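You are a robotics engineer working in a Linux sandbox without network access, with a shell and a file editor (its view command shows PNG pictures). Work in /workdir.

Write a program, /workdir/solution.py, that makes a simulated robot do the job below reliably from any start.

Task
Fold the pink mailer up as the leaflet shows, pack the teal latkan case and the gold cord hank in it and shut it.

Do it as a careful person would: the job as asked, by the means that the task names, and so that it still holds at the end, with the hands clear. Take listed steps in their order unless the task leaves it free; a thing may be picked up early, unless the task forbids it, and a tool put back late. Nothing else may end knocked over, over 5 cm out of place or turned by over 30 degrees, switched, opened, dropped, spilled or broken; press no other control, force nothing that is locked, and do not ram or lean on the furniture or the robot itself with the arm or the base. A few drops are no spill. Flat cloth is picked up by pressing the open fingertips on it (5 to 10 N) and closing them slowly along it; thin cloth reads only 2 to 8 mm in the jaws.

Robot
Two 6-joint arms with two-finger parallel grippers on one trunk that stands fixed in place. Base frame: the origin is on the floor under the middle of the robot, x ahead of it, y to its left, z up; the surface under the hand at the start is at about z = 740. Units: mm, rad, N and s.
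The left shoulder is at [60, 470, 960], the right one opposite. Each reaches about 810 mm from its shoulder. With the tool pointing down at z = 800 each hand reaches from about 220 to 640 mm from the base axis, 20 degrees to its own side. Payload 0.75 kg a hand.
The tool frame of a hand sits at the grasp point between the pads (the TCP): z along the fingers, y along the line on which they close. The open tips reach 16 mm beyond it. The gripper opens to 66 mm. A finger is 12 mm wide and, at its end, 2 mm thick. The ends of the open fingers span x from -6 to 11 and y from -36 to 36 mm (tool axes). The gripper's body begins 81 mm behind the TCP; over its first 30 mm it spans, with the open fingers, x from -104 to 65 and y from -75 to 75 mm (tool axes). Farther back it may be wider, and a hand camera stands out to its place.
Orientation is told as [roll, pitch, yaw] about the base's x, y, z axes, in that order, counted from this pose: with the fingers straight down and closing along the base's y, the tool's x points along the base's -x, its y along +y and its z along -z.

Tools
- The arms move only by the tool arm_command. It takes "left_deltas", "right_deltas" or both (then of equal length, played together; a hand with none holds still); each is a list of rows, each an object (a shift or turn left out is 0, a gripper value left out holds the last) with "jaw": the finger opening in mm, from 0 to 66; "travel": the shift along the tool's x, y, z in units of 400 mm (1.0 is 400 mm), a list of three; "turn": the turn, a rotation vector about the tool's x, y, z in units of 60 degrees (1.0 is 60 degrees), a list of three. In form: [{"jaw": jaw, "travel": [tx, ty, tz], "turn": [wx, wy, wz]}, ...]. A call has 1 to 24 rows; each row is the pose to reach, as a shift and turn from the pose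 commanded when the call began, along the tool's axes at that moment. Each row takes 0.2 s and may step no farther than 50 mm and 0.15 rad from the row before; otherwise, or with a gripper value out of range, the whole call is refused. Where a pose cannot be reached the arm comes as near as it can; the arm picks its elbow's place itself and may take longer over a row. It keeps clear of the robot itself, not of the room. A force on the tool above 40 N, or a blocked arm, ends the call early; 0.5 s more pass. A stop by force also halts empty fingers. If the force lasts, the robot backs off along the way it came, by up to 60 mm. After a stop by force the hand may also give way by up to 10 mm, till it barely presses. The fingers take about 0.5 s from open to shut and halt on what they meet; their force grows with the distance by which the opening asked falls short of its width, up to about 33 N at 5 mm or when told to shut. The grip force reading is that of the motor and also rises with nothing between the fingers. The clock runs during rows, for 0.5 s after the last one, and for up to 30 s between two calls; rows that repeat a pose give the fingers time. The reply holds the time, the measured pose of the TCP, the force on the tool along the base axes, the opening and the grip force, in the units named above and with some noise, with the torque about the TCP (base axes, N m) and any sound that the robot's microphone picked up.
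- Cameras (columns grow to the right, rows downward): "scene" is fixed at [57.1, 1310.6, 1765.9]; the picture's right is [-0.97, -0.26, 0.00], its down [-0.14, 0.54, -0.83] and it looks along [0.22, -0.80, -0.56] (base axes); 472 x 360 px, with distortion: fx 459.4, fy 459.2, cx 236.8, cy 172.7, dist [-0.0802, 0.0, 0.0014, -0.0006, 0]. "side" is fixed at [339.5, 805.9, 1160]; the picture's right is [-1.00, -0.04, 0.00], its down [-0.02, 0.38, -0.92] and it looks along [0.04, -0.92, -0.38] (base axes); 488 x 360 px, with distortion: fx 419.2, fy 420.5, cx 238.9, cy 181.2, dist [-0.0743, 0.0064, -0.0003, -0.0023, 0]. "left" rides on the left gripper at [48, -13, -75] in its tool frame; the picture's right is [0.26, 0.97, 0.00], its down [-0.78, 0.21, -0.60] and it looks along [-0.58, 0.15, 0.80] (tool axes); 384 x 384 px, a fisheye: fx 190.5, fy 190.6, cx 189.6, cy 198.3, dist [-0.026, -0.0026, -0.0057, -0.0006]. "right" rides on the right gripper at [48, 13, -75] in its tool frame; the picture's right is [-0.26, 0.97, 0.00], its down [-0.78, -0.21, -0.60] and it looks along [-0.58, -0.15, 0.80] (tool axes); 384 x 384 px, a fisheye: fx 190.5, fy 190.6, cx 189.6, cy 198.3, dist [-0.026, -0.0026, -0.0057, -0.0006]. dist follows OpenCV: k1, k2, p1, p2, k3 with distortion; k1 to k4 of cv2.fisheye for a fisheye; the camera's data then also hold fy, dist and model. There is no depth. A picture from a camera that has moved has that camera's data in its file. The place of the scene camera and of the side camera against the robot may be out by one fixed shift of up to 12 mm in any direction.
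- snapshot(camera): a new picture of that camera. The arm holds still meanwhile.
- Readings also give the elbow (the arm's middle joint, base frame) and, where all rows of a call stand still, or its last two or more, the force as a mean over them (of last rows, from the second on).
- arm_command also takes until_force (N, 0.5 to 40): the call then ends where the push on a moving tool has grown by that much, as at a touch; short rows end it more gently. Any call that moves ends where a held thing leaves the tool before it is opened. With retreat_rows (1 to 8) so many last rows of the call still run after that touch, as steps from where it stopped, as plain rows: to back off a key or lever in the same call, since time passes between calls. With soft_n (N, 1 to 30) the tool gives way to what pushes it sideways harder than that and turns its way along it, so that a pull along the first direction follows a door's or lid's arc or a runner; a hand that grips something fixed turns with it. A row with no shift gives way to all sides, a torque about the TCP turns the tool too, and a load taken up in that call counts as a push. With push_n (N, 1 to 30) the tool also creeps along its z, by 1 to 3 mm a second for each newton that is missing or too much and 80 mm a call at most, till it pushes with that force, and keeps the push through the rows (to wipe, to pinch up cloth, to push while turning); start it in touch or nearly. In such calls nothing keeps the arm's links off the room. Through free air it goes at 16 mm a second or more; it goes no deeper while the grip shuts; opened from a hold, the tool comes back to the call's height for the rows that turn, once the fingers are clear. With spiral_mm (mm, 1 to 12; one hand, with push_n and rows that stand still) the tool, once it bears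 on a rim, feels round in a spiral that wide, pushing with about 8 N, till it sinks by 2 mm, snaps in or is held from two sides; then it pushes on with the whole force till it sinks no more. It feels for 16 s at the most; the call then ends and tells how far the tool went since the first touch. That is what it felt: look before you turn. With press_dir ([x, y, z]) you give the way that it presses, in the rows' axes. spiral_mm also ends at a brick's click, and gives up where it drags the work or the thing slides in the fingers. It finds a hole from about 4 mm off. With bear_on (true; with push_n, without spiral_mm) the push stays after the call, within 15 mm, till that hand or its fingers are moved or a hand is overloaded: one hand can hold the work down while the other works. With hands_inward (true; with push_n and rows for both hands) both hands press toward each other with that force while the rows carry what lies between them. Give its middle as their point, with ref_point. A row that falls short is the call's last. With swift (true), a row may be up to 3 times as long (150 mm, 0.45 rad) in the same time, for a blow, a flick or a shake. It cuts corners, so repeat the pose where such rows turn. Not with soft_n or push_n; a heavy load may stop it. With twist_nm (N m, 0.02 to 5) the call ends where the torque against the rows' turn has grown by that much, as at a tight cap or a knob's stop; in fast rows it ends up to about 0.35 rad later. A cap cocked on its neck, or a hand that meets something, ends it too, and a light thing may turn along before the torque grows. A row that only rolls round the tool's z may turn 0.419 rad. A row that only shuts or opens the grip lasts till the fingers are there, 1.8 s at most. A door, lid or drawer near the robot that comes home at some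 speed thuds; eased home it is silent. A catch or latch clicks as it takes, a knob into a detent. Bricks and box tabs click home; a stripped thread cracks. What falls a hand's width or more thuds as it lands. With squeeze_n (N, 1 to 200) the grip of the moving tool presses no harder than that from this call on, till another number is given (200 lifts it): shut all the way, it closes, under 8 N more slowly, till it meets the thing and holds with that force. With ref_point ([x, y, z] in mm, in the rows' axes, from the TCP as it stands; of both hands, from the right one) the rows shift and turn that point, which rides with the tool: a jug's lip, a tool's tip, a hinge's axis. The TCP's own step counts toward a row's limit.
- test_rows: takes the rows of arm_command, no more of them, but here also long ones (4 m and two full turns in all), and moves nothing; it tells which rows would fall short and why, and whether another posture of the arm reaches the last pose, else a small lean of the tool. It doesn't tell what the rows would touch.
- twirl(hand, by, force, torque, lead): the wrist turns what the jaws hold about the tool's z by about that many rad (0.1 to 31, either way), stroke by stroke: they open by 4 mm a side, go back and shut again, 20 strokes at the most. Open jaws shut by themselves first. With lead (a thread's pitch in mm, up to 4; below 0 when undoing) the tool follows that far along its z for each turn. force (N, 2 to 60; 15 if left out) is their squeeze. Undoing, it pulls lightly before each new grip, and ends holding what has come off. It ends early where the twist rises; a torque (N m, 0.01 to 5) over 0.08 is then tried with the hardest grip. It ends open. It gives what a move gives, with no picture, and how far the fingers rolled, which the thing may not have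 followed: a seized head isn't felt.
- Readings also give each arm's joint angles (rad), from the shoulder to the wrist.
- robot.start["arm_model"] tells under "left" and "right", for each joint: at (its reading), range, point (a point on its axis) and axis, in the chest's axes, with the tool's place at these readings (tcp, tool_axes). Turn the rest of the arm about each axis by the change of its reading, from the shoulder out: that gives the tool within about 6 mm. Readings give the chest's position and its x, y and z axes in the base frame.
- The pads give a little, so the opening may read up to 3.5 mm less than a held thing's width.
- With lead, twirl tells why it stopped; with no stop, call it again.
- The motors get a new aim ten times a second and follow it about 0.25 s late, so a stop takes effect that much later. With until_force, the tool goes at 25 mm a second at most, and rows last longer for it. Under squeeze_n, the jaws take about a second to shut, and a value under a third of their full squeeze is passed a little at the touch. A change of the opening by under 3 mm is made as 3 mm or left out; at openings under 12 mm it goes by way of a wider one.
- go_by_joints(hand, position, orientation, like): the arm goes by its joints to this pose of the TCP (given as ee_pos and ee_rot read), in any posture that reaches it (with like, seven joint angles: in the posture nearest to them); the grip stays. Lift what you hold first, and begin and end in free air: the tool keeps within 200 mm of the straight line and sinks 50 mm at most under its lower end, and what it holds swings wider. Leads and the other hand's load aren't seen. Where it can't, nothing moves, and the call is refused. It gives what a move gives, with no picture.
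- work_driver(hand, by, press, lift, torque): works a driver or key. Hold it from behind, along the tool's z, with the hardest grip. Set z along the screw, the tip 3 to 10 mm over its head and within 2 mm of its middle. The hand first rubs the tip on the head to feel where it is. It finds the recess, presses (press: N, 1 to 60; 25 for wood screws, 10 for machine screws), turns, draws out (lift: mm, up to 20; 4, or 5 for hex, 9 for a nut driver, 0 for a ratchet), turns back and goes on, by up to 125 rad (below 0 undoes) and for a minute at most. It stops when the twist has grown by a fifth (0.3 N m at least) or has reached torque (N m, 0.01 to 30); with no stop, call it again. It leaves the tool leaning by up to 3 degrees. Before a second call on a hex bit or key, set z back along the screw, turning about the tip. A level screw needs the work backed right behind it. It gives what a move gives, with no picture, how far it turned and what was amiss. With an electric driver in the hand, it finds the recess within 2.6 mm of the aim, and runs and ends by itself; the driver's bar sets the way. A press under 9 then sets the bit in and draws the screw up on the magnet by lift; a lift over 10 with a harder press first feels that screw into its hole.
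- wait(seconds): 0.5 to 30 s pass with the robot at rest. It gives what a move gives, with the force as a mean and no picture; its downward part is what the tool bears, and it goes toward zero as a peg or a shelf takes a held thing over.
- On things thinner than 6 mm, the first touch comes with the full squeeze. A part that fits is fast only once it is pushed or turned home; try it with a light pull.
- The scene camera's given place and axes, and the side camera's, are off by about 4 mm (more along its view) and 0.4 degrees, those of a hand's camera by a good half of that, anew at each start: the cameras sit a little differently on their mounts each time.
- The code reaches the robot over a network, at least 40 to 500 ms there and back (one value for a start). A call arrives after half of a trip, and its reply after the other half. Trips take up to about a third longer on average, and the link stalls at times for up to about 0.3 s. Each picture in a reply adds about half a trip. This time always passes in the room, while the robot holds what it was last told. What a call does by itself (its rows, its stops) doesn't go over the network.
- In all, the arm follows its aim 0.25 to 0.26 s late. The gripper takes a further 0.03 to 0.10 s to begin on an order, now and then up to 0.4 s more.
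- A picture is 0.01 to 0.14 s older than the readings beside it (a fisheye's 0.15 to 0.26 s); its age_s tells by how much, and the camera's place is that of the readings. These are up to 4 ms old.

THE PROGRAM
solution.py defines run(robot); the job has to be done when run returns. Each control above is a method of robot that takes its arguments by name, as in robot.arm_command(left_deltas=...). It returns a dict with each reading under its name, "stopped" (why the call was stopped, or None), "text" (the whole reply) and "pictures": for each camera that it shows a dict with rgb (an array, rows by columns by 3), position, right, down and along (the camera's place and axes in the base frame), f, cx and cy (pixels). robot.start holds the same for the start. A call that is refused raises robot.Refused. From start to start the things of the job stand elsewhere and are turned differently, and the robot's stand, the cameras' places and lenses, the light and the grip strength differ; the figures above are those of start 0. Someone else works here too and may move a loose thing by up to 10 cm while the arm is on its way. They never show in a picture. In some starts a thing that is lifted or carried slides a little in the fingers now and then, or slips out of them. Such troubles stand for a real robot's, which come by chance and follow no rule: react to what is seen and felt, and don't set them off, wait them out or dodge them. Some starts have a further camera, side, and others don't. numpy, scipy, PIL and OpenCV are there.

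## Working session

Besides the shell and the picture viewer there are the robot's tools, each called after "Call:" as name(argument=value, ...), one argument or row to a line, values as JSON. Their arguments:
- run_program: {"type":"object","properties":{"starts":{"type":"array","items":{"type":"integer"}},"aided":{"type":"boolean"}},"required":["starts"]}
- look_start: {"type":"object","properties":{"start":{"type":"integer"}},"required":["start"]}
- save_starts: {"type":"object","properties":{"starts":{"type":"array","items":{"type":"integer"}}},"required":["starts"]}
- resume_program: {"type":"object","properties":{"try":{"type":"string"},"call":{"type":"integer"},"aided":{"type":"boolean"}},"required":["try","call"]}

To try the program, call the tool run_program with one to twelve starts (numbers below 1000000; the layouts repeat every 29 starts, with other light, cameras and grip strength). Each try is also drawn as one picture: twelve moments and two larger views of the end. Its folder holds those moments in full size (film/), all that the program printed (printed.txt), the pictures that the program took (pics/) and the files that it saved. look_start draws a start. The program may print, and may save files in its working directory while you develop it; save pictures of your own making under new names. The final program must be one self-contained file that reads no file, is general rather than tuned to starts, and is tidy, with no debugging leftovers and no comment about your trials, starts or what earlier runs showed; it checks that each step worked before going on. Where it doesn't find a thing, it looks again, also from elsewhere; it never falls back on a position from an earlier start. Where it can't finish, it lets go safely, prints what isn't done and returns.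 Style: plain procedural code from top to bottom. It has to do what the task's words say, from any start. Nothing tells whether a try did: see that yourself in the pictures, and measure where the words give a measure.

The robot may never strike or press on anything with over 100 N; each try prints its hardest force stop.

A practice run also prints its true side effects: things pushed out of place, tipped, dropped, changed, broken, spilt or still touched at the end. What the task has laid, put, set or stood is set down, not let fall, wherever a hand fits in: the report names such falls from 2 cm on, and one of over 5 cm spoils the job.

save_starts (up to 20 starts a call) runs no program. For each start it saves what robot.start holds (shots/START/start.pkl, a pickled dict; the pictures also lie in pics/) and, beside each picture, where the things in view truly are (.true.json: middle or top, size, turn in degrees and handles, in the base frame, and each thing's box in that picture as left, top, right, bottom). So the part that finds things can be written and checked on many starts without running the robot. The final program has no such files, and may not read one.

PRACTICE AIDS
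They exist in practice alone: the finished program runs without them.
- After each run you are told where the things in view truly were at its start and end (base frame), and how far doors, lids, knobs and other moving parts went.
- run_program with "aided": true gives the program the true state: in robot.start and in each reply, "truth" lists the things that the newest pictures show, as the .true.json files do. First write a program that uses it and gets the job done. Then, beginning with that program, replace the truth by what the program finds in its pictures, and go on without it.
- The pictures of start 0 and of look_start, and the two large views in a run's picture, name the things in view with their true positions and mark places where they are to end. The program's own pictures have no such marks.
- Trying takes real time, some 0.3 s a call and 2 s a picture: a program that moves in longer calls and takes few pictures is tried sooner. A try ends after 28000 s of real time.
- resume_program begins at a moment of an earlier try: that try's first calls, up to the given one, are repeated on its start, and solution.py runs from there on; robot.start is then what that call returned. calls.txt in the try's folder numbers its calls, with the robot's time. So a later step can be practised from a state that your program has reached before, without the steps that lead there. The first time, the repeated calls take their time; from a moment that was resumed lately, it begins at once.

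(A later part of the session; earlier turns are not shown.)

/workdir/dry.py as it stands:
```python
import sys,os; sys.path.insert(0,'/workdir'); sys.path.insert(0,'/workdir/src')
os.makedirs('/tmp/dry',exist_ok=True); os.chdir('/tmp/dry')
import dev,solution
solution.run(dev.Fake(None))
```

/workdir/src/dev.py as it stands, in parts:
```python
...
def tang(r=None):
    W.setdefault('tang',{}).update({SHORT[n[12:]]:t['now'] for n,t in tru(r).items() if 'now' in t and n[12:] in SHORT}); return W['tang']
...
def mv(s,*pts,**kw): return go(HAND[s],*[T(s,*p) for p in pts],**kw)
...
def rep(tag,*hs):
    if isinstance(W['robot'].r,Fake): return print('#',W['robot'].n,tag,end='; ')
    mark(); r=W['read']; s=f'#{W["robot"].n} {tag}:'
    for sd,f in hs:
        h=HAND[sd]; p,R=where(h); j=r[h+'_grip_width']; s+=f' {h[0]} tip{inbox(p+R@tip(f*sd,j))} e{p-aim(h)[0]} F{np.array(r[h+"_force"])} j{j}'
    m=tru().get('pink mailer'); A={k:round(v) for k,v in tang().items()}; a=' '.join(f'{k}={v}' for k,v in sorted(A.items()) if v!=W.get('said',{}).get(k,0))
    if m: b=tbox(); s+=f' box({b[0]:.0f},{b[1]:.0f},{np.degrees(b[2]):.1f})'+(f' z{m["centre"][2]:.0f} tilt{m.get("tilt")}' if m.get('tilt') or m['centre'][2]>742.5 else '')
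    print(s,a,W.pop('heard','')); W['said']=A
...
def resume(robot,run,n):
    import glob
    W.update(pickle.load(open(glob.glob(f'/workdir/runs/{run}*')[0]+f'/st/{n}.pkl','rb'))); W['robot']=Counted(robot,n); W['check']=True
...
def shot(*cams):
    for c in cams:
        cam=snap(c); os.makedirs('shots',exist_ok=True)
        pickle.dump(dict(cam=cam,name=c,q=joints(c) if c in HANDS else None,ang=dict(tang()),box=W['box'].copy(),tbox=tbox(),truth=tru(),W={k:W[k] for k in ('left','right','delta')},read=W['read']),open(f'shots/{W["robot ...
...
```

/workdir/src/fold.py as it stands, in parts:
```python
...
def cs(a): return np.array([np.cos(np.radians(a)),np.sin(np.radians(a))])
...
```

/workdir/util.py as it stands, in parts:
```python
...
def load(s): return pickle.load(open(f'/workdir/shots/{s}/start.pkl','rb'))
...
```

```bash
cd /workdir
cat > solution.py <<'E'
import sys; sys.path.insert(0,'/workdir/src')
from fold import *
def run(robot):
    resume(robot,'029',156); s=1; u=-20
    def P(xz,lv,jaw,st=6,F=(0,0),f=1): return (u,93.3+xz[0],xz[1]+1.4,np.interp(lv,[15,33],[-15,-13]),lv,0,jaw,f,st,(0,*F))
    def U(lv,jaw,F,d=14,C=(-6.5,66)): return P(C-d*cs(96-lv),lv,jaw,6,F,-1)
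    def wait(t,tag,f=-1): W['robot'].wait(seconds=t); rep(tag,(s,f)); print('   grip',W['read']['left_finger_force'],{k:v for k,v in tang().items() if k in('outerL','topL','innerL')})
    mv(s,*[P((-1,z),lv,j,6,(-2,0)) for z,lv,j in ((30,0,22),(38,10,28),(42,22,32),(42,35,33),(40,48,33),(39,56,32))]); wait(.5,'56')
    mv(s,U(56,30,(-3,-10))); wait(1,'touch')
    mv(s,*[U(56,j,(-3,-14)) for j in (34,38,42,46)]); wait(1,'freed')
    for F in (24,34,44,52):
        mv(s,U(56,46,(-.15*F,-F))); wait(5,f'F{F}')
        if W['read']['left_force'][2]>30: break
    wait(15,'dwell'); shot('side','left')
E
python3 dry.py | grep -E "near|Error"
```

```text
   near at #157 of 16 rows: {'l q4': (0.21, 9)}
```

Call:
resume_program(
  try="029_start18",
  call=156,
  aided=true,
)

```text
start 18: the program ran to its end; ended at 638 s after 17 calls; force stops 0; side effects: order box right back ear is still touched; order box left inner is still touched; picture: runs/033_start18/film.png
truly, at the start (base frame, mm): pink mailer middle [314.0, 49.0, 741.0], turned -91.0 degrees; teal latkan case middle [396.0, 345.0, 749.0], turned 25.0 degrees; pink mailer inside top [318.0, 49.0, 743.0], turned -91.0 degrees; gold cord hank middle [410.0, -287.0, 748.0], turned -156.0 degrees; pink mailer left back ear middle [404.0, 162.0, 741.0], turned to 0.0 degrees (shut 90.0, open 0.0); pink mailer left outer wall middle [317.0, 174.0, 741.0], turned to -0.0 degrees (shut 90.0, open 0.0); pink mailer left wall top middle [318.0, 209.0, 741.0], turned to 0.0 degrees (shut 90.0, open 0.0); pink mailer left inner wall middle [319.0, 243.0, 741.0], turned to 0.0 degrees (shut 90.0, open 0.0); pink mailer left lid wing middle [492.0, 150.0, 741.0], turned to 0.0 degrees (shut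 90.0, open 0.0); pink mailer back wall middle [402.0, 47.0, 741.0], turned to -0.0 degrees (shut 90.0, open 0.0); pink mailer left front ear middle [231.0, 166.0, 741.0], turned to -0.0 degrees (shut 90.0, open 0.0); pink mailer lid middle [489.0, 45.0, 741.0], turned to -0.0 degrees (shut 90.0, open 0.0); pink mailer right outer wall middle [311.0, -76.0, 741.0], turned to -0.0 degrees (shut 90.0, open 0.0); pink mailer right wall top middle [310.0, -111.0, 741.0], turned to 0.0 degrees (shut 90.0, open 0.0); pink mailer right front ear middle [225.0, -64.0, 741.0], turned to -0.0 degrees (shut 90.0, open 0.0); pink mailer right inner wall middle [309.0, -145.0, 741.0], turned to 0.0 degrees (shut 90.0, open 0.0)
truly, at the end (base frame, mm): pink mailer middle [360.0, -2.0, 741.0], turned -92.0 degrees; teal latkan case middle [396.0, 345.0, 749.0], turned 25.0 degrees; pink mailer inside top [364.0, -2.0, 743.0], turned -92.0 degrees; gold cord hank middle [410.0, -287.0, 748.0], turned -156.0 degrees; pink mailer right back ear middle [390.0, -98.0, 773.0], turned to 78.5 degrees (shut 90.0, open 0.0); pink mailer left outer wall middle [364.0, 94.0, 773.0], turned to 85.7 degrees (shut 90.0, open 0.0); pink mailer left front ear middle [330.0, 90.0, 774.0], turned to 88.8 degrees (shut 90.0, open 0.0); pink mailer left wall top middle [364.0, 93.0, 806.0], turned to 64.1 degrees (shut 90.0, open 0.0); pink mailer left inner wall middle [363.0, 68.0, 786.0], turned to 73.6 degrees (shut 90.0, open 0.0); pink mailer left back ear middle [397.0, 87.0, 773.0], turned to 88.9 degrees (shut 90.0, open 0.0); pink mailer right outer wall middle [355.0, -127.0, 742.0], turned to 0.7 degrees (shut 90.0, open 0.0); pink mailer right front ear middle [322.0, -86.0, 774.0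], turned to 98.5 degrees (shut 90.0, open 0.0); pink mailer right wall top middle [353.0, -161.0, 742.0], turned to 0.1 degrees (shut 90.0, open 0.0); pink mailer right lid wing middle [420.0, -110.0, 860.0], turned to 0.0 degrees (shut 90.0, open 0.0); pink mailer back wall middle [418.0, -4.0, 773.0], turned to 86.7 degrees (shut 90.0, open 0.0); pink mailer right inner wall middle [352.0, -196.0, 743.0], turned to 0.0 degrees (shut 90.0, open 0.0)
truly, parts that move: pink mailer left back ear turns from 90 (shut) to 0 (open) degrees: 0 at the start, 0 to 95.4 on the way, 88.9 at the end; pink mailer left outer wall turns from 90 (shut) to 0 (open) degrees: -0 at the start, -0 to 90.7 on the way, 85.7 at the end; pink mailer left wall top turns from 90 (shut) to 0 (open) degrees: 0 at the start, 0 to 64.1 on the way, 64.1 at the end; pink mailer left inner wall turns from 90 (shut) to 0 (open) degrees: 0 at the start, 0 to 122.5 on the way, 73.6 at the end; pink mailer left lid wing turns from 90 (shut) to 0 (open) degrees: 0 at the start, 0 to 0 on the way, 0 at the end; pink mailer back wall turns from 90 (shut) to 0 (open) degrees: -0 at the start, -0 to 86.7 on the way, 86.7 at the end; pink mailer left front ear turns from 90 (shut) to 0 (open) degrees: -0 at the start, -0 to 92 on the way, 88.8 at the end; pink mailer lid turns from 90 (shut) to 0 (open) degrees: -0 at the start, -0 to -0 on the way, -0 at the end

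   near at #157 of 16 rows: {'l q4': (0.21, 9)}
#158 56: l tip[-22.5  75.4  65.8] e[ 0.8  1.1 -1.1] F[ 1.6 -0.6  2.5] j32.4 box(362,-4,-3.0) back=86 bearL=92 fearL=91 fearR=98 innerL=80 outerR=1 topL=30 
   grip 0.7 {'outerL': 90.4, 'topL': 29.7, 'innerL': 80.4}
#160 touch: l tip[-22.1  74.4  60.2] e[-1.8 -1.1  0.9] F[-6.3  8.3 15.2] j32.1 box(362,-4,-3.0) bearL=95 fearL=92 fearR=99 innerL=94 outerL=91 topL=51 
   grip 8.5 {'outerL': 90.7, 'topL': 51.0, 'innerL': 94.3}
#162 freed: l tip[-24.3  73.9  56.9] e[-4.5 -1.5 -2.5] F[ 4.1 -9.5  8.7] j48.0 box(362,-4,-3.0) bearL=93 fearL=88 innerL=97 outerL=86 topL=36 
   grip 6.1 {'outerL': 85.8, 'topL': 35.8, 'innerL': 96.9}
#164 F24: l tip[-25.1  74.3  55.8] e[-5.4 -0.8 -4. ] F[ 5.8 -9.3 18.4] j49.2 box(362,-4,-3.0) bearL=92 fearR=98 innerL=95 topL=40 
   grip 9.8 {'outerL': 85.9, 'topL': 40.0, 'innerL': 95.1}
#166 F34: l tip[-25.2  74.6  54.5] e[-5.7 -0.1 -5.5] F[ 8.7 -9.  21.9] j50.1 box(361,-3,-3.0) bearL=91 innerL=90 topL=46 
   grip 12.0 {'outerL': 85.6, 'topL': 46.4, 'innerL': 89.8}
#168 F44: l tip[-26.2  74.9  53.4] e[-6.8  0.3 -6.8] F[ 10.9 -12.2  28.9] j50.7 box(361,-3,-2.0) bearL=90 fearL=89 innerL=83 outerL=85 topL=54 
   grip 14.4 {'outerL': 85.4, 'topL': 53.9, 'innerL': 83.4}
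#170 F52: l tip[-26.1  75.   53.2] e[-7.   0.7 -7.4] F[ 11.7 -13.8  33. ] j51.6 box(361,-2,-2.0) bearL=89 innerL=80 topL=58 
   grip 16.7 {'outerL': 85.4, 'topL': 57.5, 'innerL': 80.0}
#171 dwell: l tip[-27.1  74.6  52.3] e[-8.   0.4 -8.3] F[ 12.  -14.3  33.4] j51.6 box(360,-2,-2.0) back=87 bearR=78 innerL=74 outerL=86 topL=64 
   grip 17.0 {'outerL': 85.6, 'topL': 63.5, 'innerL': 74.1}
```

```bash
cd /workdir
cat > solution.py <<'E'
import sys; sys.path.insert(0,'/workdir/src')
from fold import *
def run(robot):
    resume(robot,'033',160); s=1; u=-20
    def P(xz,lv,jaw,st=6,F=(0,0),f=1): return (u,93.3+xz[0],xz[1]+1.4,np.interp(lv,[15,33],[-15,-13]),lv,0,jaw,f,st,(0,*F))
    def U(lv,jaw,F,d=14,C=(-6.5,66)): return P(C-d*cs(96-lv),lv,jaw,6,F,-1)
    def wait(t,tag,f=-1): W['robot'].wait(seconds=t); rep(tag,(s,f)); print('   grip',W['read']['left_finger_force'],{k:v for k,v in tang().items() if k in('outerL','topL','innerL')})
    mv(s,*[U(56,j,(-F*.5,-F),C=(-6.5-k,66-k)) for j,F,k in ((34,12,.5),(38,14,1),(42,16,1.5),(46,18,2))]); wait(1,'freed')
    for F,k in ((24,3),(30,4),(36,5),(42,6)):
        mv(s,U(56,46,(-.5*F,-F),C=(-6.5-k,66-k))); wait(4,f'F{F}')
        if np.linalg.norm(W['read']['left_force'])>31: break
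    wait(15,'dwell'); shot('side','left')
E
python3 dry.py | grep -E "near|Error"
```

```text
(no output)
```

Call:
resume_program(
  try="033_start18",
  call=160,
  aided=true,
)

```text
start 18: the program ran to its end; ended at 627 s after 11 calls; force stops 0; side effects: order box right back ear is still touched; order box left side is still touched; order box left inner is still touched; order box right front ear is still touched; picture: runs/034_start18/film.png
truly, at the start (base frame, mm): pink mailer middle [314.0, 49.0, 741.0], turned -91.0 degrees; teal latkan case middle [396.0, 345.0, 749.0], turned 25.0 degrees; pink mailer inside top [318.0, 49.0, 743.0], turned -91.0 degrees; gold cord hank middle [410.0, -287.0, 748.0], turned -156.0 degrees; pink mailer left back ear middle [404.0, 162.0, 741.0], turned to 0.0 degrees (shut 90.0, open 0.0); pink mailer left outer wall middle [317.0, 174.0, 741.0], turned to -0.0 degrees (shut 90.0, open 0.0); pink mailer left wall top middle [318.0, 209.0, 741.0], turned to 0.0 degrees (shut 90.0, open 0.0); pink mailer left inner wall middle [319.0, 243.0, 741.0], turned to 0.0 degrees (shut 90.0, open 0.0); pink mailer left lid wing middle [492.0, 150.0, 741.0], turned to 0.0 degrees (shut 90.0, open 0.0); pink mailer back wall middle [402.0, 47.0, 741.0], turned to -0.0 degrees (shut 90.0, open 0.0); pink mailer left front ear middle [231.0, 166.0, 741.0], turned to -0.0 degrees (shut 90.0, open 0.0); pink mailer lid middle [489.0, 45.0, 741.0], turned to -0.0 degrees (shut 90.0, open 0.0); pink mailer right outer wall middle [311.0, -76.0, 741.0], turned to -0.0 degrees (shut 90.0, open 0.0); pink mailer right wall top middle [310.0, -111.0, 741.0], turned to 0.0 degrees (shut 90.0, open 0.0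); pink mailer right front ear middle [225.0, -64.0, 741.0], turned to -0.0 degrees (shut 90.0, open 0.0); pink mailer right inner wall middle [309.0, -145.0, 741.0], turned to 0.0 degrees (shut 90.0, open 0.0)
truly, at the end (base frame, mm): pink mailer middle [362.0, -5.0, 741.0], turned -93.0 degrees; teal latkan case middle [396.0, 345.0, 749.0], turned 25.0 degrees; pink mailer inside top [366.0, -5.0, 743.0], turned -93.0 degrees; gold cord hank middle [410.0, -287.0, 748.0], turned -156.0 degrees; pink mailer right back ear middle [392.0, -101.0, 773.0], turned to 79.4 degrees (shut 90.0, open 0.0); pink mailer left outer wall middle [366.0, 91.0, 773.0], turned to 86.3 degrees (shut 90.0, open 0.0); pink mailer left front ear middle [330.0, 87.0, 775.0], turned to 88.7 degrees (shut 90.0, open 0.0); pink mailer left wall top middle [366.0, 90.0, 807.0], turned to 53.6 degrees (shut 90.0, open 0.0); pink mailer left inner wall middle [365.0, 64.0, 788.0], turned to 81.7 degrees (shut 90.0, open 0.0); pink mailer left back ear middle [400.0, 83.0, 773.0], turned to 92.4 degrees (shut 90.0, open 0.0); pink mailer right outer wall middle [356.0, -129.0, 742.0], turned to 0.8 degrees (shut 90.0, open 0.0); pink mailer right front ear middle [321.0, -89.0, 775.0], turned to 98.8 degrees (shut 90.0, open 0.0); pink mailer right wall top middle [355.0, -164.0, 742.0], turned to 0.1 degrees (shut 90.0, open 0.0); pink mailer right lid wing middle [423.0, -113.0, 859.0], turned to 0.0 degrees (shut 90.0, open 0.0); pink mailer back wall middle [421.0, -7.0, 773.0], turned to 85.9 degrees (shut 90.0, open 0.0); pink mailer front wall middle [301.0, -2.0, 772.0], turned to 81.2 degrees (shut 90.0, open 0.0)
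truly, parts that move: pink mailer left back ear turns from 90 (shut) to 0 (open) degrees: 0 at the start, 0 to 95.4 on the way, 92.4 at the end; pink mailer left outer wall turns from 90 (shut) to 0 (open) degrees: -0 at the start, -0 to 90.7 on the way, 86.3 at the end; pink mailer left wall top turns from 90 (shut) to 0 (open) degrees: 0 at the start, 0 to 55.8 on the way, 53.6 at the end; pink mailer left inner wall turns from 90 (shut) to 0 (open) degrees: 0 at the start, 0 to 122.5 on the way, 81.7 at the end; pink mailer left lid wing turns from 90 (shut) to 0 (open) degrees: 0 at the start, 0 to 0 on the way, 0 at the end; pink mailer back wall turns from 90 (shut) to 0 (open) degrees: -0 at the start, -0 to 85.9 on the way, 85.9 at the end; pink mailer left front ear turns from 90 (shut) to 0 (open) degrees: -0 at the start, -0 to 92 on the way, 88.7 at the end; pink mailer lid turns from 90 (shut) to 0 (open) degrees: -0 at the start, -0 to -0 on the way, -0 at the end
#162 freed: l tip[-25.4  68.7  52.3] e[-5.3 -5.  -4.5] F[ 0.3 -0.3  9.9] j46.8 box(362,-4,-2.5) bearL=93 fearL=89 fearR=99 front=81 innerL=96 outerL=86 topL=37 
   grip 3.4 {'outerL': 86.1, 'topL': 37.2, 'innerL': 96.3}
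#164 F24: l tip[-25.3  67.   51.2] e[-5.1 -5.4 -5. ] F[-1.7  3.7 14.9] j48.0 box(362,-4,-2.5) innerL=91 topL=43 
   grip 7.7 {'outerL': 86.1, 'topL': 43.4, 'innerL': 90.8}
#166 F30: l tip[-25.6  65.8  49.9] e[-5.6 -5.4 -5.4] F[-0.3  5.3 20.2] j48.6 box(362,-4,-2.5) innerL=87 topL=48 
   grip 11.1 {'outerL': 86.3, 'topL': 48.4, 'innerL': 86.7}
#168 F36: l tip[-25.2  65.3  49.3] e[-5.2 -4.7 -5.2] F[-0.9 12.7 30.4] j49.2 box(362,-4,-2.5) bearL=92 innerL=84 topL=52 
   grip 14.7 {'outerL': 86.3, 'topL': 51.6, 'innerL': 83.6}
#169 dwell: l tip[-25.4  64.6  48.9] e[-5.4 -5.2 -5.7] F[-1.5 12.1 30.3] j49.5 box(362,-4,-2.5) innerL=82 topL=54 
   grip 15.1 {'outerL': 86.3, 'topL': 53.5, 'innerL': 81.8}
```

```bash
cd /workdir
cat > solution.py <<'E'
import sys; sys.path.insert(0,'/workdir/src')
from fold import *
def run(robot):
    resume(robot,'033',160); s=1; u=-20
    def P(xz,lv,jaw,st=6,F=(0,0),f=1): return (u,93.3+xz[0],xz[1]+1.4,np.interp(lv,[15,33],[-15,-13]),lv,0,jaw,f,st,(0,*F))
    def wait(t,tag,f=1): W['robot'].wait(seconds=t); rep(tag,(s,f)); print('   grip',W['read']['left_finger_force'],{k:v for k,v in tang().items() if k in('outerL','topL','innerL')})
    for lv,j,F,t in ((53,26,20,1),(50,22,28,4),(45,19,30,10),(39,16,30,2),(32,12,28,1),(22,9,24,1),(12,5,20,1),(3,0,16,1),(-3,0,16,1)):
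        mv(s,P((-1,33),lv,j,6,(-6,-F))); wait(t,f'lean{lv}')
    shot('side','left')
E
python3 dry.py | grep -E "near|Error"
```

```text
   near at #169 of 2 rows: {'l q4': (0.21, 1)}
   near at #171 of 2 rows: {'l q4': (0.19, 0)}
```

Call:
resume_program(
  try="033_start18",
  call=160,
  aided=true,
)

```text
start 18: the program ran to its end; ended at 634 s after 20 calls; force stops 0; side effects: order box right back ear is still touched; order box left side is still touched; order box left inner is still touched; order box right front ear is still touched; picture: runs/035_start18/film.png
truly, at the start (base frame, mm): pink mailer middle [314.0, 49.0, 741.0], turned -91.0 degrees; teal latkan case middle [396.0, 345.0, 749.0], turned 25.0 degrees; pink mailer inside top [318.0, 49.0, 743.0], turned -91.0 degrees; gold cord hank middle [410.0, -287.0, 748.0], turned -156.0 degrees; pink mailer left back ear middle [404.0, 162.0, 741.0], turned to 0.0 degrees (shut 90.0, open 0.0); pink mailer left outer wall middle [317.0, 174.0, 741.0], turned to -0.0 degrees (shut 90.0, open 0.0); pink mailer left wall top middle [318.0, 209.0, 741.0], turned to 0.0 degrees (shut 90.0, open 0.0); pink mailer left inner wall middle [319.0, 243.0, 741.0], turned to 0.0 degrees (shut 90.0, open 0.0); pink mailer left lid wing middle [492.0, 150.0, 741.0], turned to 0.0 degrees (shut 90.0, open 0.0); pink mailer back wall middle [402.0, 47.0, 741.0], turned to -0.0 degrees (shut 90.0, open 0.0); pink mailer left front ear middle [231.0, 166.0, 741.0], turned to -0.0 degrees (shut 90.0, open 0.0); pink mailer lid middle [489.0, 45.0, 741.0], turned to -0.0 degrees (shut 90.0, open 0.0); pink mailer right outer wall middle [311.0, -76.0, 741.0], turned to -0.0 degrees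 (shut 90.0, open 0.0); pink mailer right wall top middle [310.0, -111.0, 741.0], turned to 0.0 degrees (shut 90.0, open 0.0); pink mailer right front ear middle [225.0, -64.0, 741.0], turned to -0.0 degrees (shut 90.0, open 0.0); pink mailer right inner wall middle [309.0, -145.0, 741.0], turned to 0.0 degrees (shut 90.0, open 0.0)
truly, at the end (base frame, mm): pink mailer middle [362.0, -4.0, 741.0], turned -93.0 degrees; teal latkan case middle [396.0, 345.0, 749.0], turned 25.0 degrees; pink mailer inside top [366.0, -5.0, 743.0], turned -93.0 degrees; gold cord hank middle [410.0, -287.0, 748.0], turned -156.0 degrees; pink mailer right back ear middle [392.0, -100.0, 773.0], turned to 79.2 degrees (shut 90.0, open 0.0); pink mailer left wall top middle [366.0, 86.0, 805.0], turned to 79.3 degrees (shut 90.0, open 0.0); pink mailer left inner wall middle [366.0, 77.0, 776.0], turned to 89.8 degrees (shut 90.0, open 0.0); pink mailer left outer wall middle [366.0, 89.0, 773.0], turned to 89.0 degrees (shut 90.0, open 0.0); pink mailer left front ear middle [331.0, 87.0, 775.0], turned to 89.3 degrees (shut 90.0, open 0.0); pink mailer left back ear middle [400.0, 84.0, 773.0], turned to 89.4 degrees (shut 90.0, open 0.0); pink mailer right outer wall middle [356.0, -129.0, 742.0], turned to 0.8 degrees (shut 90.0, open 0.0); pink mailer right front ear middle [322.0, -89.0, 774.0], turned to 98.6 degrees (shut 90.0, open 0.0); pink mailer right wall top middle [355.0, -164.0, 742.0], turned to 0.1 degrees (shut 90.0, open 0.0); pink mailer right lid wing middle [422.0, -113.0, 860.0], turned to 0.0 degrees (shut 90.0, open 0.0); pink mailer back wall middle [421.0, -7.0, 773.0], turned to 86.4 degrees (shut 90.0, open 0.0); pink mailer left lid wing middle [432.0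, 98.0, 859.0], turned to 0.0 degrees (shut 90.0, open 0.0)
truly, parts that move: pink mailer left back ear turns from 90 (shut) to 0 (open) degrees: 0 at the start, 0 to 95.4 on the way, 89.4 at the end; pink mailer left outer wall turns from 90 (shut) to 0 (open) degrees: -0 at the start, -0 to 90.7 on the way, 89 at the end; pink mailer left wall top turns from 90 (shut) to 0 (open) degrees: 0 at the start, 0 to 80.7 on the way, 79.3 at the end; pink mailer left inner wall turns from 90 (shut) to 0 (open) degrees: 0 at the start, 0 to 122.5 on the way, 89.8 at the end; pink mailer left lid wing turns from 90 (shut) to 0 (open) degrees: 0 at the start, 0 to 0 on the way, 0 at the end; pink mailer back wall turns from 90 (shut) to 0 (open) degrees: -0 at the start, -0 to 86.4 on the way, 86.4 at the end; pink mailer left front ear turns from 90 (shut) to 0 (open) degrees: -0 at the start, -0 to 92 on the way, 89.3 at the end; pink mailer lid turns from 90 (shut) to 0 (open) degrees: -0 at the start, -0 to -0 on the way, -0 at the end
#162 lean53: l tip[-19.7  94.4  35.4] e[0.4 1.3 2. ] F[ 6.2 -1.6 11.1] j28.5 box(362,-4,-3.0) bearL=91 fearL=89 fearR=99 innerL=92 outerL=89 topL=64 
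   grip 12.2 {'outerL': 88.6, 'topL': 63.5, 'innerL': 91.8}
#164 lean50: l tip[-19.8  94.5  35.9] e[0.1 0.7 3.2] F[ 0.8  6.1 20.7] j26.4 box(362,-4,-3.0) innerL=90 topL=69 
   grip 17.1 {'outerL': 88.7, 'topL': 69.3, 'innerL': 89.9}
#166 lean45: l tip[-19.3  94.1  36.6] e[ 0.5 -0.2  4. ] F[-2.5  8.7 23.6] j24.3 box(362,-4,-3.0) bearL=90 innerL=89 topL=77 
   grip 23.7 {'outerL': 88.9, 'topL': 76.6, 'innerL': 89.1}
#168 lean39: l tip[-19.4  93.9  37.5] e[ 0.4 -0.5  4.9] F[-0.5  8.2 24.3] j21.6 box(362,-4,-3.0) bearL=89 innerL=88 topL=80 
   grip 29.1 {'outerL': 89.0, 'topL': 80.1, 'innerL': 88.4}

   near at #169 of 2 rows: {'l q4': (0.21, 1)}
#170 lean32: l tip[-17.6  94.3  38.7] e[ 2.1 -1.   6.2] F[-0.2  8.3 20.9] j19.2 box(362,-4,-3.0)  
   grip 28.9 {'outerL': 89.0, 'topL': 80.5, 'innerL': 87.9}

   near at #171 of 2 rows: {'l q4': (0.19, 0)}
#172 lean22: l tip[-17.8  93.8  39.7] e[2.1 0.2 7.1] F[-0.8  9.5 21.2] j18.3 box(362,-4,-3.0) topL=81  [171: left hand out of reach, approached as far as the arm can: row 1 (row 1: the arm can't take that pose from this posture; short by 4.0 mm and 0.035 rad)]
   grip 26.6 {'outerL': 89.0, 'topL': 80.7, 'innerL': 87.6}
#174 lean12: l tip[-17.3  91.2  41.4] e[ 2.2 -3.2  8.3] F[-3.7  5.4 20.4] j14.7 box(362,-4,-3.0)  
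   grip 30.2 {'outerL': 89.0, 'topL': 80.7, 'innerL': 87.6}
#176 lean3: l tip[-17.3  91.1  42.2] e[ 2.2 -4.9  8.8] F[-0.6  0.1 13.1] j12.9 box(362,-4,-3.0) topL=80 
   grip 30.5 {'outerL': 89.0, 'topL': 80.3, 'innerL': 88.1}
#178 lean-3: l tip[-17.7  91.1  41.6] e[ 1.8 -5.   7.7] F[-1.2  0.3 13.4] j12.9 box(362,-4,-3.0) innerL=89 
   grip 30.1 {'outerL': 89.0, 'topL': 79.7, 'innerL': 89.2}
```

```bash
cd /workdir
cat > solution.py <<'E'
import sys; sys.path.insert(0,'/workdir/src')
from fold import *
def run(robot):
    resume(robot,'035',178); s=1; u=-20
    def P(xz,lv,jaw,st=6,F=(0,0),f=1): return (u,93.3+xz[0],xz[1]+1.4,np.interp(lv,[15,33],[-15,-13]),lv,0,jaw,f,st,(0,*F))
    def wait(t,tag,f=1): rep(tag,(s,f)); print('   grip',W['read']['left_finger_force'],{k:v for k,v in tang().items() if k in('outerL','topL','innerL')})
    for lv,F in ((3,8),(8,4),(3,8),(-3,16),(-8,20),(0,8),(7,4),(0,12),(-8,20)):
        mv(s,P((-2,38),lv,0,6,(-2,-F)),P((-2,38),lv,0,6,(-2,-F))); wait(1,f'lean{lv}')
    shot('side','left')
E
python3 dry.py | grep -E "near|Error"
```

```text
(no output)
```

Call:
resume_program(
  try="035_start18",
  call=178,
  aided=true,
)

```text
start 18: the program ran to its end; ended at 648 s after 11 calls; force stops 0; side effects: order box right back ear is still touched; order box left side is still touched; order box left inner is still touched; order box right front ear is still touched; picture: runs/036_start18/film.png
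truly, at the start (base frame, mm): pink mailer middle [314.0, 49.0, 741.0], turned -91.0 degrees; teal latkan case middle [396.0, 345.0, 749.0], turned 25.0 degrees; pink mailer inside top [318.0, 49.0, 743.0], turned -91.0 degrees; gold cord hank middle [410.0, -287.0, 748.0], turned -156.0 degrees; pink mailer left back ear middle [404.0, 162.0, 741.0], turned to 0.0 degrees (shut 90.0, open 0.0); pink mailer left outer wall middle [317.0, 174.0, 741.0], turned to -0.0 degrees (shut 90.0, open 0.0); pink mailer left wall top middle [318.0, 209.0, 741.0], turned to 0.0 degrees (shut 90.0, open 0.0); pink mailer left inner wall middle [319.0, 243.0, 741.0], turned to 0.0 degrees (shut 90.0, open 0.0); pink mailer left lid wing middle [492.0, 150.0, 741.0], turned to 0.0 degrees (shut 90.0, open 0.0); pink mailer back wall middle [402.0, 47.0, 741.0], turned to -0.0 degrees (shut 90.0, open 0.0); pink mailer left front ear middle [231.0, 166.0, 741.0], turned to -0.0 degrees (shut 90.0, open 0.0); pink mailer lid middle [489.0, 45.0, 741.0], turned to -0.0 degrees (shut 90.0, open 0.0); pink mailer right outer wall middle [311.0, -76.0, 741.0], turned to -0.0 degrees (shut 90.0, open 0.0); pink mailer right wall top middle [310.0, -111.0, 741.0], turned to 0.0 degrees (shut 90.0, open 0.0); pink mailer right front ear middle [225.0, -64.0, 741.0], turned to -0.0 degrees (shut 90.0, open 0.0); pink mailer right inner wall middle [309.0, -145.0, 741.0], turned to 0.0 degrees (shut 90.0, open 0.0)
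truly, at the end (base frame, mm): pink mailer middle [358.0, 2.0, 741.0], turned -93.0 degrees; teal latkan case middle [396.0, 345.0, 749.0], turned 25.0 degrees; pink mailer inside top [362.0, 1.0, 743.0], turned -93.0 degrees; gold cord hank middle [410.0, -287.0, 748.0], turned -156.0 degrees; pink mailer right back ear middle [387.0, -95.0, 773.0], turned to 77.6 degrees (shut 90.0, open 0.0); pink mailer left wall top middle [362.0, 91.0, 806.0], turned to 71.8 degrees (shut 90.0, open 0.0); pink mailer left inner wall middle [362.0, 88.0, 776.0], turned to 108.3 degrees (shut 90.0, open 0.0); pink mailer left outer wall middle [363.0, 94.0, 773.0], turned to 90.4 degrees (shut 90.0, open 0.0); pink mailer left front ear middle [327.0, 93.0, 775.0], turned to 90.0 degrees (shut 90.0, open 0.0); pink mailer left back ear middle [396.0, 90.0, 773.0], turned to 90.0 degrees (shut 90.0, open 0.0); pink mailer right outer wall middle [352.0, -123.0, 742.0], turned to 0.6 degrees (shut 90.0, open 0.0); pink mailer right front ear middle [318.0, -83.0, 775.0], turned to 97.0 degrees (shut 90.0, open 0.0); pink mailer right wall top middle [350.0, -158.0, 742.0], turned to 0.1 degrees (shut 90.0, open 0.0); pink mailer right lid wing middle [418.0, -107.0, 860.0], turned to 0.0 degrees (shut 90.0, open 0.0); pink mailer left lid wing middle [428.0, 103.0, 859.0], turned to 0.0 degrees (shut 90.0, open 0.0); pink mailer back wall middle [416.0, -1.0, 773.0], turned to 86.3 degrees (shut 90.0, open 0.0)
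truly, parts that move: pink mailer left back ear turns from 90 (shut) to 0 (open) degrees: 0 at the start, 0 to 95.4 on the way, 90 at the end; pink mailer left outer wall turns from 90 (shut) to 0 (open) degrees: -0 at the start, -0 to 90.7 on the way, 90.4 at the end; pink mailer left wall top turns from 90 (shut) to 0 (open) degrees: 0 at the start, 0 to 80.7 on the way, 71.8 at the end; pink mailer left inner wall turns from 90 (shut) to 0 (open) degrees: 0 at the start, 0 to 122.5 on the way, 108.3 at the end; pink mailer left lid wing turns from 90 (shut) to 0 (open) degrees: 0 at the start, 0 to 0 on the way, 0 at the end; pink mailer back wall turns from 90 (shut) to 0 (open) degrees: -0 at the start, -0 to 86.4 on the way, 86.3 at the end; pink mailer left front ear turns from 90 (shut) to 0 (open) degrees: -0 at the start, -0 to 92 on the way, 90 at the end; pink mailer lid turns from 90 (shut) to 0 (open) degrees: -0 at the start, -0 to -0 on the way, -0 at the end
#179 lean3: l tip[-20.7  94.   42.1] e[-0.9  0.1  3.4] F[  4.6 -13.    1.4] j10.5 box(359,-1,-3.0) bearL=90 bearR=78 fearL=90 fearR=98 innerL=111 outerL=90 topL=68 
   grip 29.5 {'outerL': 89.9, 'topL': 67.9, 'innerL': 111.0}
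#180 lean8: l tip[-20.2  94.3  42.5] e[-0.4 -0.5  4.3] F[  2.7 -10.3   0.9] j12.6 box(359,-1,-3.0) innerL=115 topL=58 
   grip 29.9 {'outerL': 89.9, 'topL': 58.4, 'innerL': 115.1}
#181 lean3: l tip[-21.1  95.6  42.8] e[-1.3  1.7  4. ] F[-3.3  0.4  6.6] j10.2 box(358,1,-3.0) fearR=97 innerL=117 topL=63 
   grip 27.7 {'outerL': 90.2, 'topL': 62.7, 'innerL': 117.0}
#182 lean-3: l tip[-20.8  96.1  42.1] e[-0.8  2.7  3. ] F[-6.2  5.3 14.8] j8.7 box(358,1,-3.0) innerL=111 topL=69 
   grip 23.4 {'outerL': 90.0, 'topL': 69.3, 'innerL': 110.7}
#183 lean-8: l tip[-20.4  95.1  43. ] e[-0.4  1.9  3.7] F[-5.6  5.7 19.5] j8.4 box(358,1,-3.0) innerL=107 topL=73 
   grip 22.5 {'outerL': 90.4, 'topL': 72.8, 'innerL': 107.3}
#184 lean0: l tip[-21.1  95.9  41.8] e[-1.1  2.4  2.9] F[ 2.7 -8.2  3.6] j9.3 box(358,1,-3.0) innerL=114 topL=66 
   grip 25.7 {'outerL': 90.1, 'topL': 65.6, 'innerL': 114.2}
#185 lean7: l tip[-20.2  95.9  42.3] e[-0.3  1.3  4. ] F[ 2.6 -7.3  2.4] j12.0 box(358,1,-3.0) innerL=120 topL=54 
   grip 30.0 {'outerL': 90.2, 'topL': 54.1, 'innerL': 119.9}
#186 lean0: l tip[-20.8  96.3  42.1] e[-0.9  2.6  3.2] F[-5.1  6.  12.7] j9.3 box(358,2,-3.0) innerL=115 topL=64 
   grip 24.8 {'outerL': 90.2, 'topL': 64.5, 'innerL': 115.3}
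#187 lean-8: l tip[-20.2  96.5  41.8] e[-0.3  3.1  2.5] F[-4.8  7.7 19.1] j8.4 box(358,2,-3.0) innerL=108 topL=72 
   grip 23.7 {'outerL': 90.4, 'topL': 71.7, 'innerL': 108.4}
```

```bash
cd /workdir
cat > solution.py <<'E'
import sys; sys.path.insert(0,'/workdir/src')
from fold import *
def run(robot):
    resume(robot,'036',187); s=1; u=-20
    def P(xz,lv,jaw,st=6,F=(0,0),f=1): return (u,93.3+xz[0],xz[1]+1.4,np.interp(lv,[15,33],[-15,-13]),lv,0,jaw,f,st,(0,*F))
    def wait(t,tag,f=1): W['robot'].wait(seconds=t); rep(tag,(s,f)); print('   grip',W['read']['left_finger_force'],{k:v for k,v in tang().items() if k in('outerL','topL','innerL')})
    for lv,F in ((-12,22),(-16,24),(-20,26),(-25,28)):
        mv(s,P((-10.5,38),lv,0,6,(-2,-F),-1)); wait(2,f'lean{lv}',-1)
    shot('side','left')
    mv(s,P((-10.5,40),-25,0,6,(0,0),-1),P((-18,38),-20,30,6,(0,0),-1),P((-24,38),-10,45,6,(0,0),-1)); wait(3,'open'); shot('side','left')
E
python3 dry.py | grep -E "near|Error"
```

```text
   near at #190 of 1 rows: {'hands rail': (8, 0)}
   near at #192 of 1 rows: {'hands rail': (0, 0)}
   near at #194 of 1 rows: {'hands rail': (-7, 0)}
   near at #198 of 9 rows: {'hands rail': (-7, 0)}
```

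Call:
resume_program(
  try="036_start18",
  call=187,
  aided=true,
)

```text
start 18: the program ran to its end; ended at 673 s after 14 calls; force stops 0; side effects: order box right back ear is still touched; order box left inner is still touched; order box right front ear is still touched; picture: runs/037_start18/film.png
truly, at the start (base frame, mm): pink mailer middle [314.0, 49.0, 741.0], turned -91.0 degrees; teal latkan case middle [396.0, 345.0, 749.0], turned 25.0 degrees; pink mailer inside top [318.0, 49.0, 743.0], turned -91.0 degrees; gold cord hank middle [410.0, -287.0, 748.0], turned -156.0 degrees; pink mailer left back ear middle [404.0, 162.0, 741.0], turned to 0.0 degrees (shut 90.0, open 0.0); pink mailer left outer wall middle [317.0, 174.0, 741.0], turned to -0.0 degrees (shut 90.0, open 0.0); pink mailer left wall top middle [318.0, 209.0, 741.0], turned to 0.0 degrees (shut 90.0, open 0.0); pink mailer left inner wall middle [319.0, 243.0, 741.0], turned to 0.0 degrees (shut 90.0, open 0.0); pink mailer left lid wing middle [492.0, 150.0, 741.0], turned to 0.0 degrees (shut 90.0, open 0.0); pink mailer back wall middle [402.0, 47.0, 741.0], turned to -0.0 degrees (shut 90.0, open 0.0); pink mailer left front ear middle [231.0, 166.0, 741.0], turned to -0.0 degrees (shut 90.0, open 0.0); pink mailer lid middle [489.0, 45.0, 741.0], turned to -0.0 degrees (shut 90.0, open 0.0); pink mailer right outer wall middle [311.0, -76.0, 741.0], turned to -0.0 degrees (shut 90.0, open 0.0); pink mailer right wall top middle [310.0, -111.0, 741.0], turned to 0.0 degrees (shut 90.0, open 0.0); pink mailer right front ear middle [225.0, -64.0, 741.0], turned to -0.0 degrees (shut 90.0, open 0.0); pink mailer right inner wall middle [309.0,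 -145.0, 741.0], turned to 0.0 degrees (shut 90.0, open 0.0)
truly, at the end (base frame, mm): pink mailer middle [360.0, -1.0, 741.0], turned -93.0 degrees; teal latkan case middle [396.0, 345.0, 749.0], turned 25.0 degrees; pink mailer inside top [364.0, -1.0, 743.0], turned -93.0 degrees; gold cord hank middle [410.0, -287.0, 748.0], turned -156.0 degrees; pink mailer right back ear middle [389.0, -97.0, 773.0], turned to 78.3 degrees (shut 90.0, open 0.0); pink mailer left wall top middle [364.0, 91.0, 806.0], turned to 57.5 degrees (shut 90.0, open 0.0); pink mailer left outer wall middle [365.0, 93.0, 773.0], turned to 88.1 degrees (shut 90.0, open 0.0); pink mailer left inner wall middle [364.0, 74.0, 781.0], turned to 96.0 degrees (shut 90.0, open 0.0); pink mailer left front ear middle [329.0, 91.0, 774.0], turned to 89.1 degrees (shut 90.0, open 0.0); pink mailer left back ear middle [398.0, 87.0, 773.0], turned to 89.5 degrees (shut 90.0, open 0.0); pink mailer right outer wall middle [353.0, -126.0, 742.0], turned to 0.7 degrees (shut 90.0, open 0.0); pink mailer right front ear middle [320.0, -85.0, 774.0], turned to 97.5 degrees (shut 90.0, open 0.0); pink mailer right wall top middle [351.0, -160.0, 742.0], turned to 0.1 degrees (shut 90.0, open 0.0); pink mailer right lid wing middle [420.0, -109.0, 859.0], turned to 0.0 degrees (shut 90.0, open 0.0); pink mailer left lid wing middle [431.0, 101.0, 859.0], turned to 0.0 degrees (shut 90.0, open 0.0); pink mailer back wall middle [418.0, -4.0, 773.0], turned to 86.3 degrees (shut 90.0, open 0.0)
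truly, parts that move: pink mailer left back ear turns from 90 (shut) to 0 (open) degrees: 0 at the start, 0 to 90.1 on the way, 89.5 at the end; pink mailer left outer wall turns from 90 (shut) to 0 (open) degrees: -0 at the start, -0 to 90.4 on the way, 88.1 at the end; pink mailer left wall top turns from 90 (shut) to 0 (open) degrees: 0 at the start, 0 to 79.7 on the way, 57.5 at the end; pink mailer left inner wall turns from 90 (shut) to 0 (open) degrees: 0 at the start, 0 to 119.9 on the way, 96 at the end; pink mailer left lid wing turns from 90 (shut) to 0 (open) degrees: 0 at the start, 0 to 0 on the way, 0 at the end; pink mailer back wall turns from 90 (shut) to 0 (open) degrees: -0 at the start, -0 to 86.4 on the way, 86.3 at the end; pink mailer left front ear turns from 90 (shut) to 0 (open) degrees: -0 at the start, -0 to 90.1 on the way, 89.1 at the end; pink mailer lid turns from 90 (shut) to 0 (open) degrees: -0 at the start, -0 to -0 on the way, -0 at the end
#189 lean-12: l tip[-19.5  87.1  40.5] e[ 0.7 10.7  1.8] F[-9.1 16.2 24.1] j9.3 box(358,1,-3.0) innerL=106 topL=74 
   grip 24.7 {'outerL': 90.4, 'topL': 74.4, 'innerL': 105.8}

   near at #190 of 1 rows: {'hands rail': (8, 0)}
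#191 lean-16: l tip[-18.4  86.   40.7] e[ 1.8 10.1  2.6] F[-8.5 18.5 25.8] j10.5 box(358,1,-3.0) innerL=104 topL=76 
   grip 28.5 {'outerL': 90.4, 'topL': 76.0, 'innerL': 104.3}

   near at #192 of 1 rows: {'hands rail': (0, 0)}
#193 lean-20: l tip[-18.3  86.   39.2] e[ 1.7 10.8  1.7] F[-6.2 17.6 26.5] j12.0 box(359,0,-3.0)  
   grip 30.2 {'outerL': 90.4, 'topL': 76.5, 'innerL': 103.7}

   near at #194 of 1 rows: {'hands rail': (-7, 0)}
#195 lean-25: l tip[-17.   85.   38.5] e[ 2.9 10.6  2.1] F[-7.9 19.7 27.9] j14.4 box(359,-0,-2.9) fearR=98 front=83 innerL=103 topL=77 
   grip 30.4 {'outerL': 90.4, 'topL': 76.8, 'innerL': 103.4}

   near at #198 of 9 rows: {'hands rail': (-7, 0)}
#199 open: l tip[-19.2 118.6  45.5] e[1.7 7.  1.5] F[ 2.3 -6.2 -1.8] j44.7 box(360,-1,-3.0) fearL=89 innerL=96 outerL=88 topL=58 
   grip 0.9 {'outerL': 88.1, 'topL': 57.5, 'innerL': 96.0}
```

```bash
cd /workdir
cat > solution.py <<'E'
import sys; sys.path.insert(0,'/workdir/src')
from fold import *
def run(robot):
    resume(robot,'036',187); s=1; u=-20
    def P(z,lv,jaw,F=(0,0),v=0): return (u,92.5+v,z,-15,lv,0,jaw,0,6,(0,*F))
    def wait(t,tag,f=0): W['robot'].wait(seconds=t); rep(tag,(s,f)); print('   grip',W['read']['left_finger_force'],{k:v for k,v in tang().items() if k in('outerL','topL','innerL')})
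    for lv,F in ((-12,20),(-17,22),(-22,22)):
        mv(s,P(41,lv,0,(6,-F))); wait(2,f'lean{lv}')
    if tang()['topL']<84:
        mv(s,P(41,-10,0),P(41,0,18),P(38,8,24),P(36,16,24),P(36,16,24)); wait(.5,'open')
        mv(s,P(36,16,12,v=-1),P(36,16,0,v=-1),P(36,16,0,v=-1)); wait(.5,'clamp')
        for lv,F in ((10,14),(5,18),(-2,20),(-9,22),(-16,22),(-22,22)):
            mv(s,P(35,lv,0,(5*(lv<6),-F))); wait(1,f'lean{lv}')
    shot('side','left')
E
python3 dry.py | grep -E "near|Error"
```

```text
   near at #192 of 1 rows: {'hands rail': (6, 0)}
   near at #194 of 11 rows: {'hands rail': (11, 0)}
   near at #208 of 2 rows: {'hands rail': (6, 1)}
```

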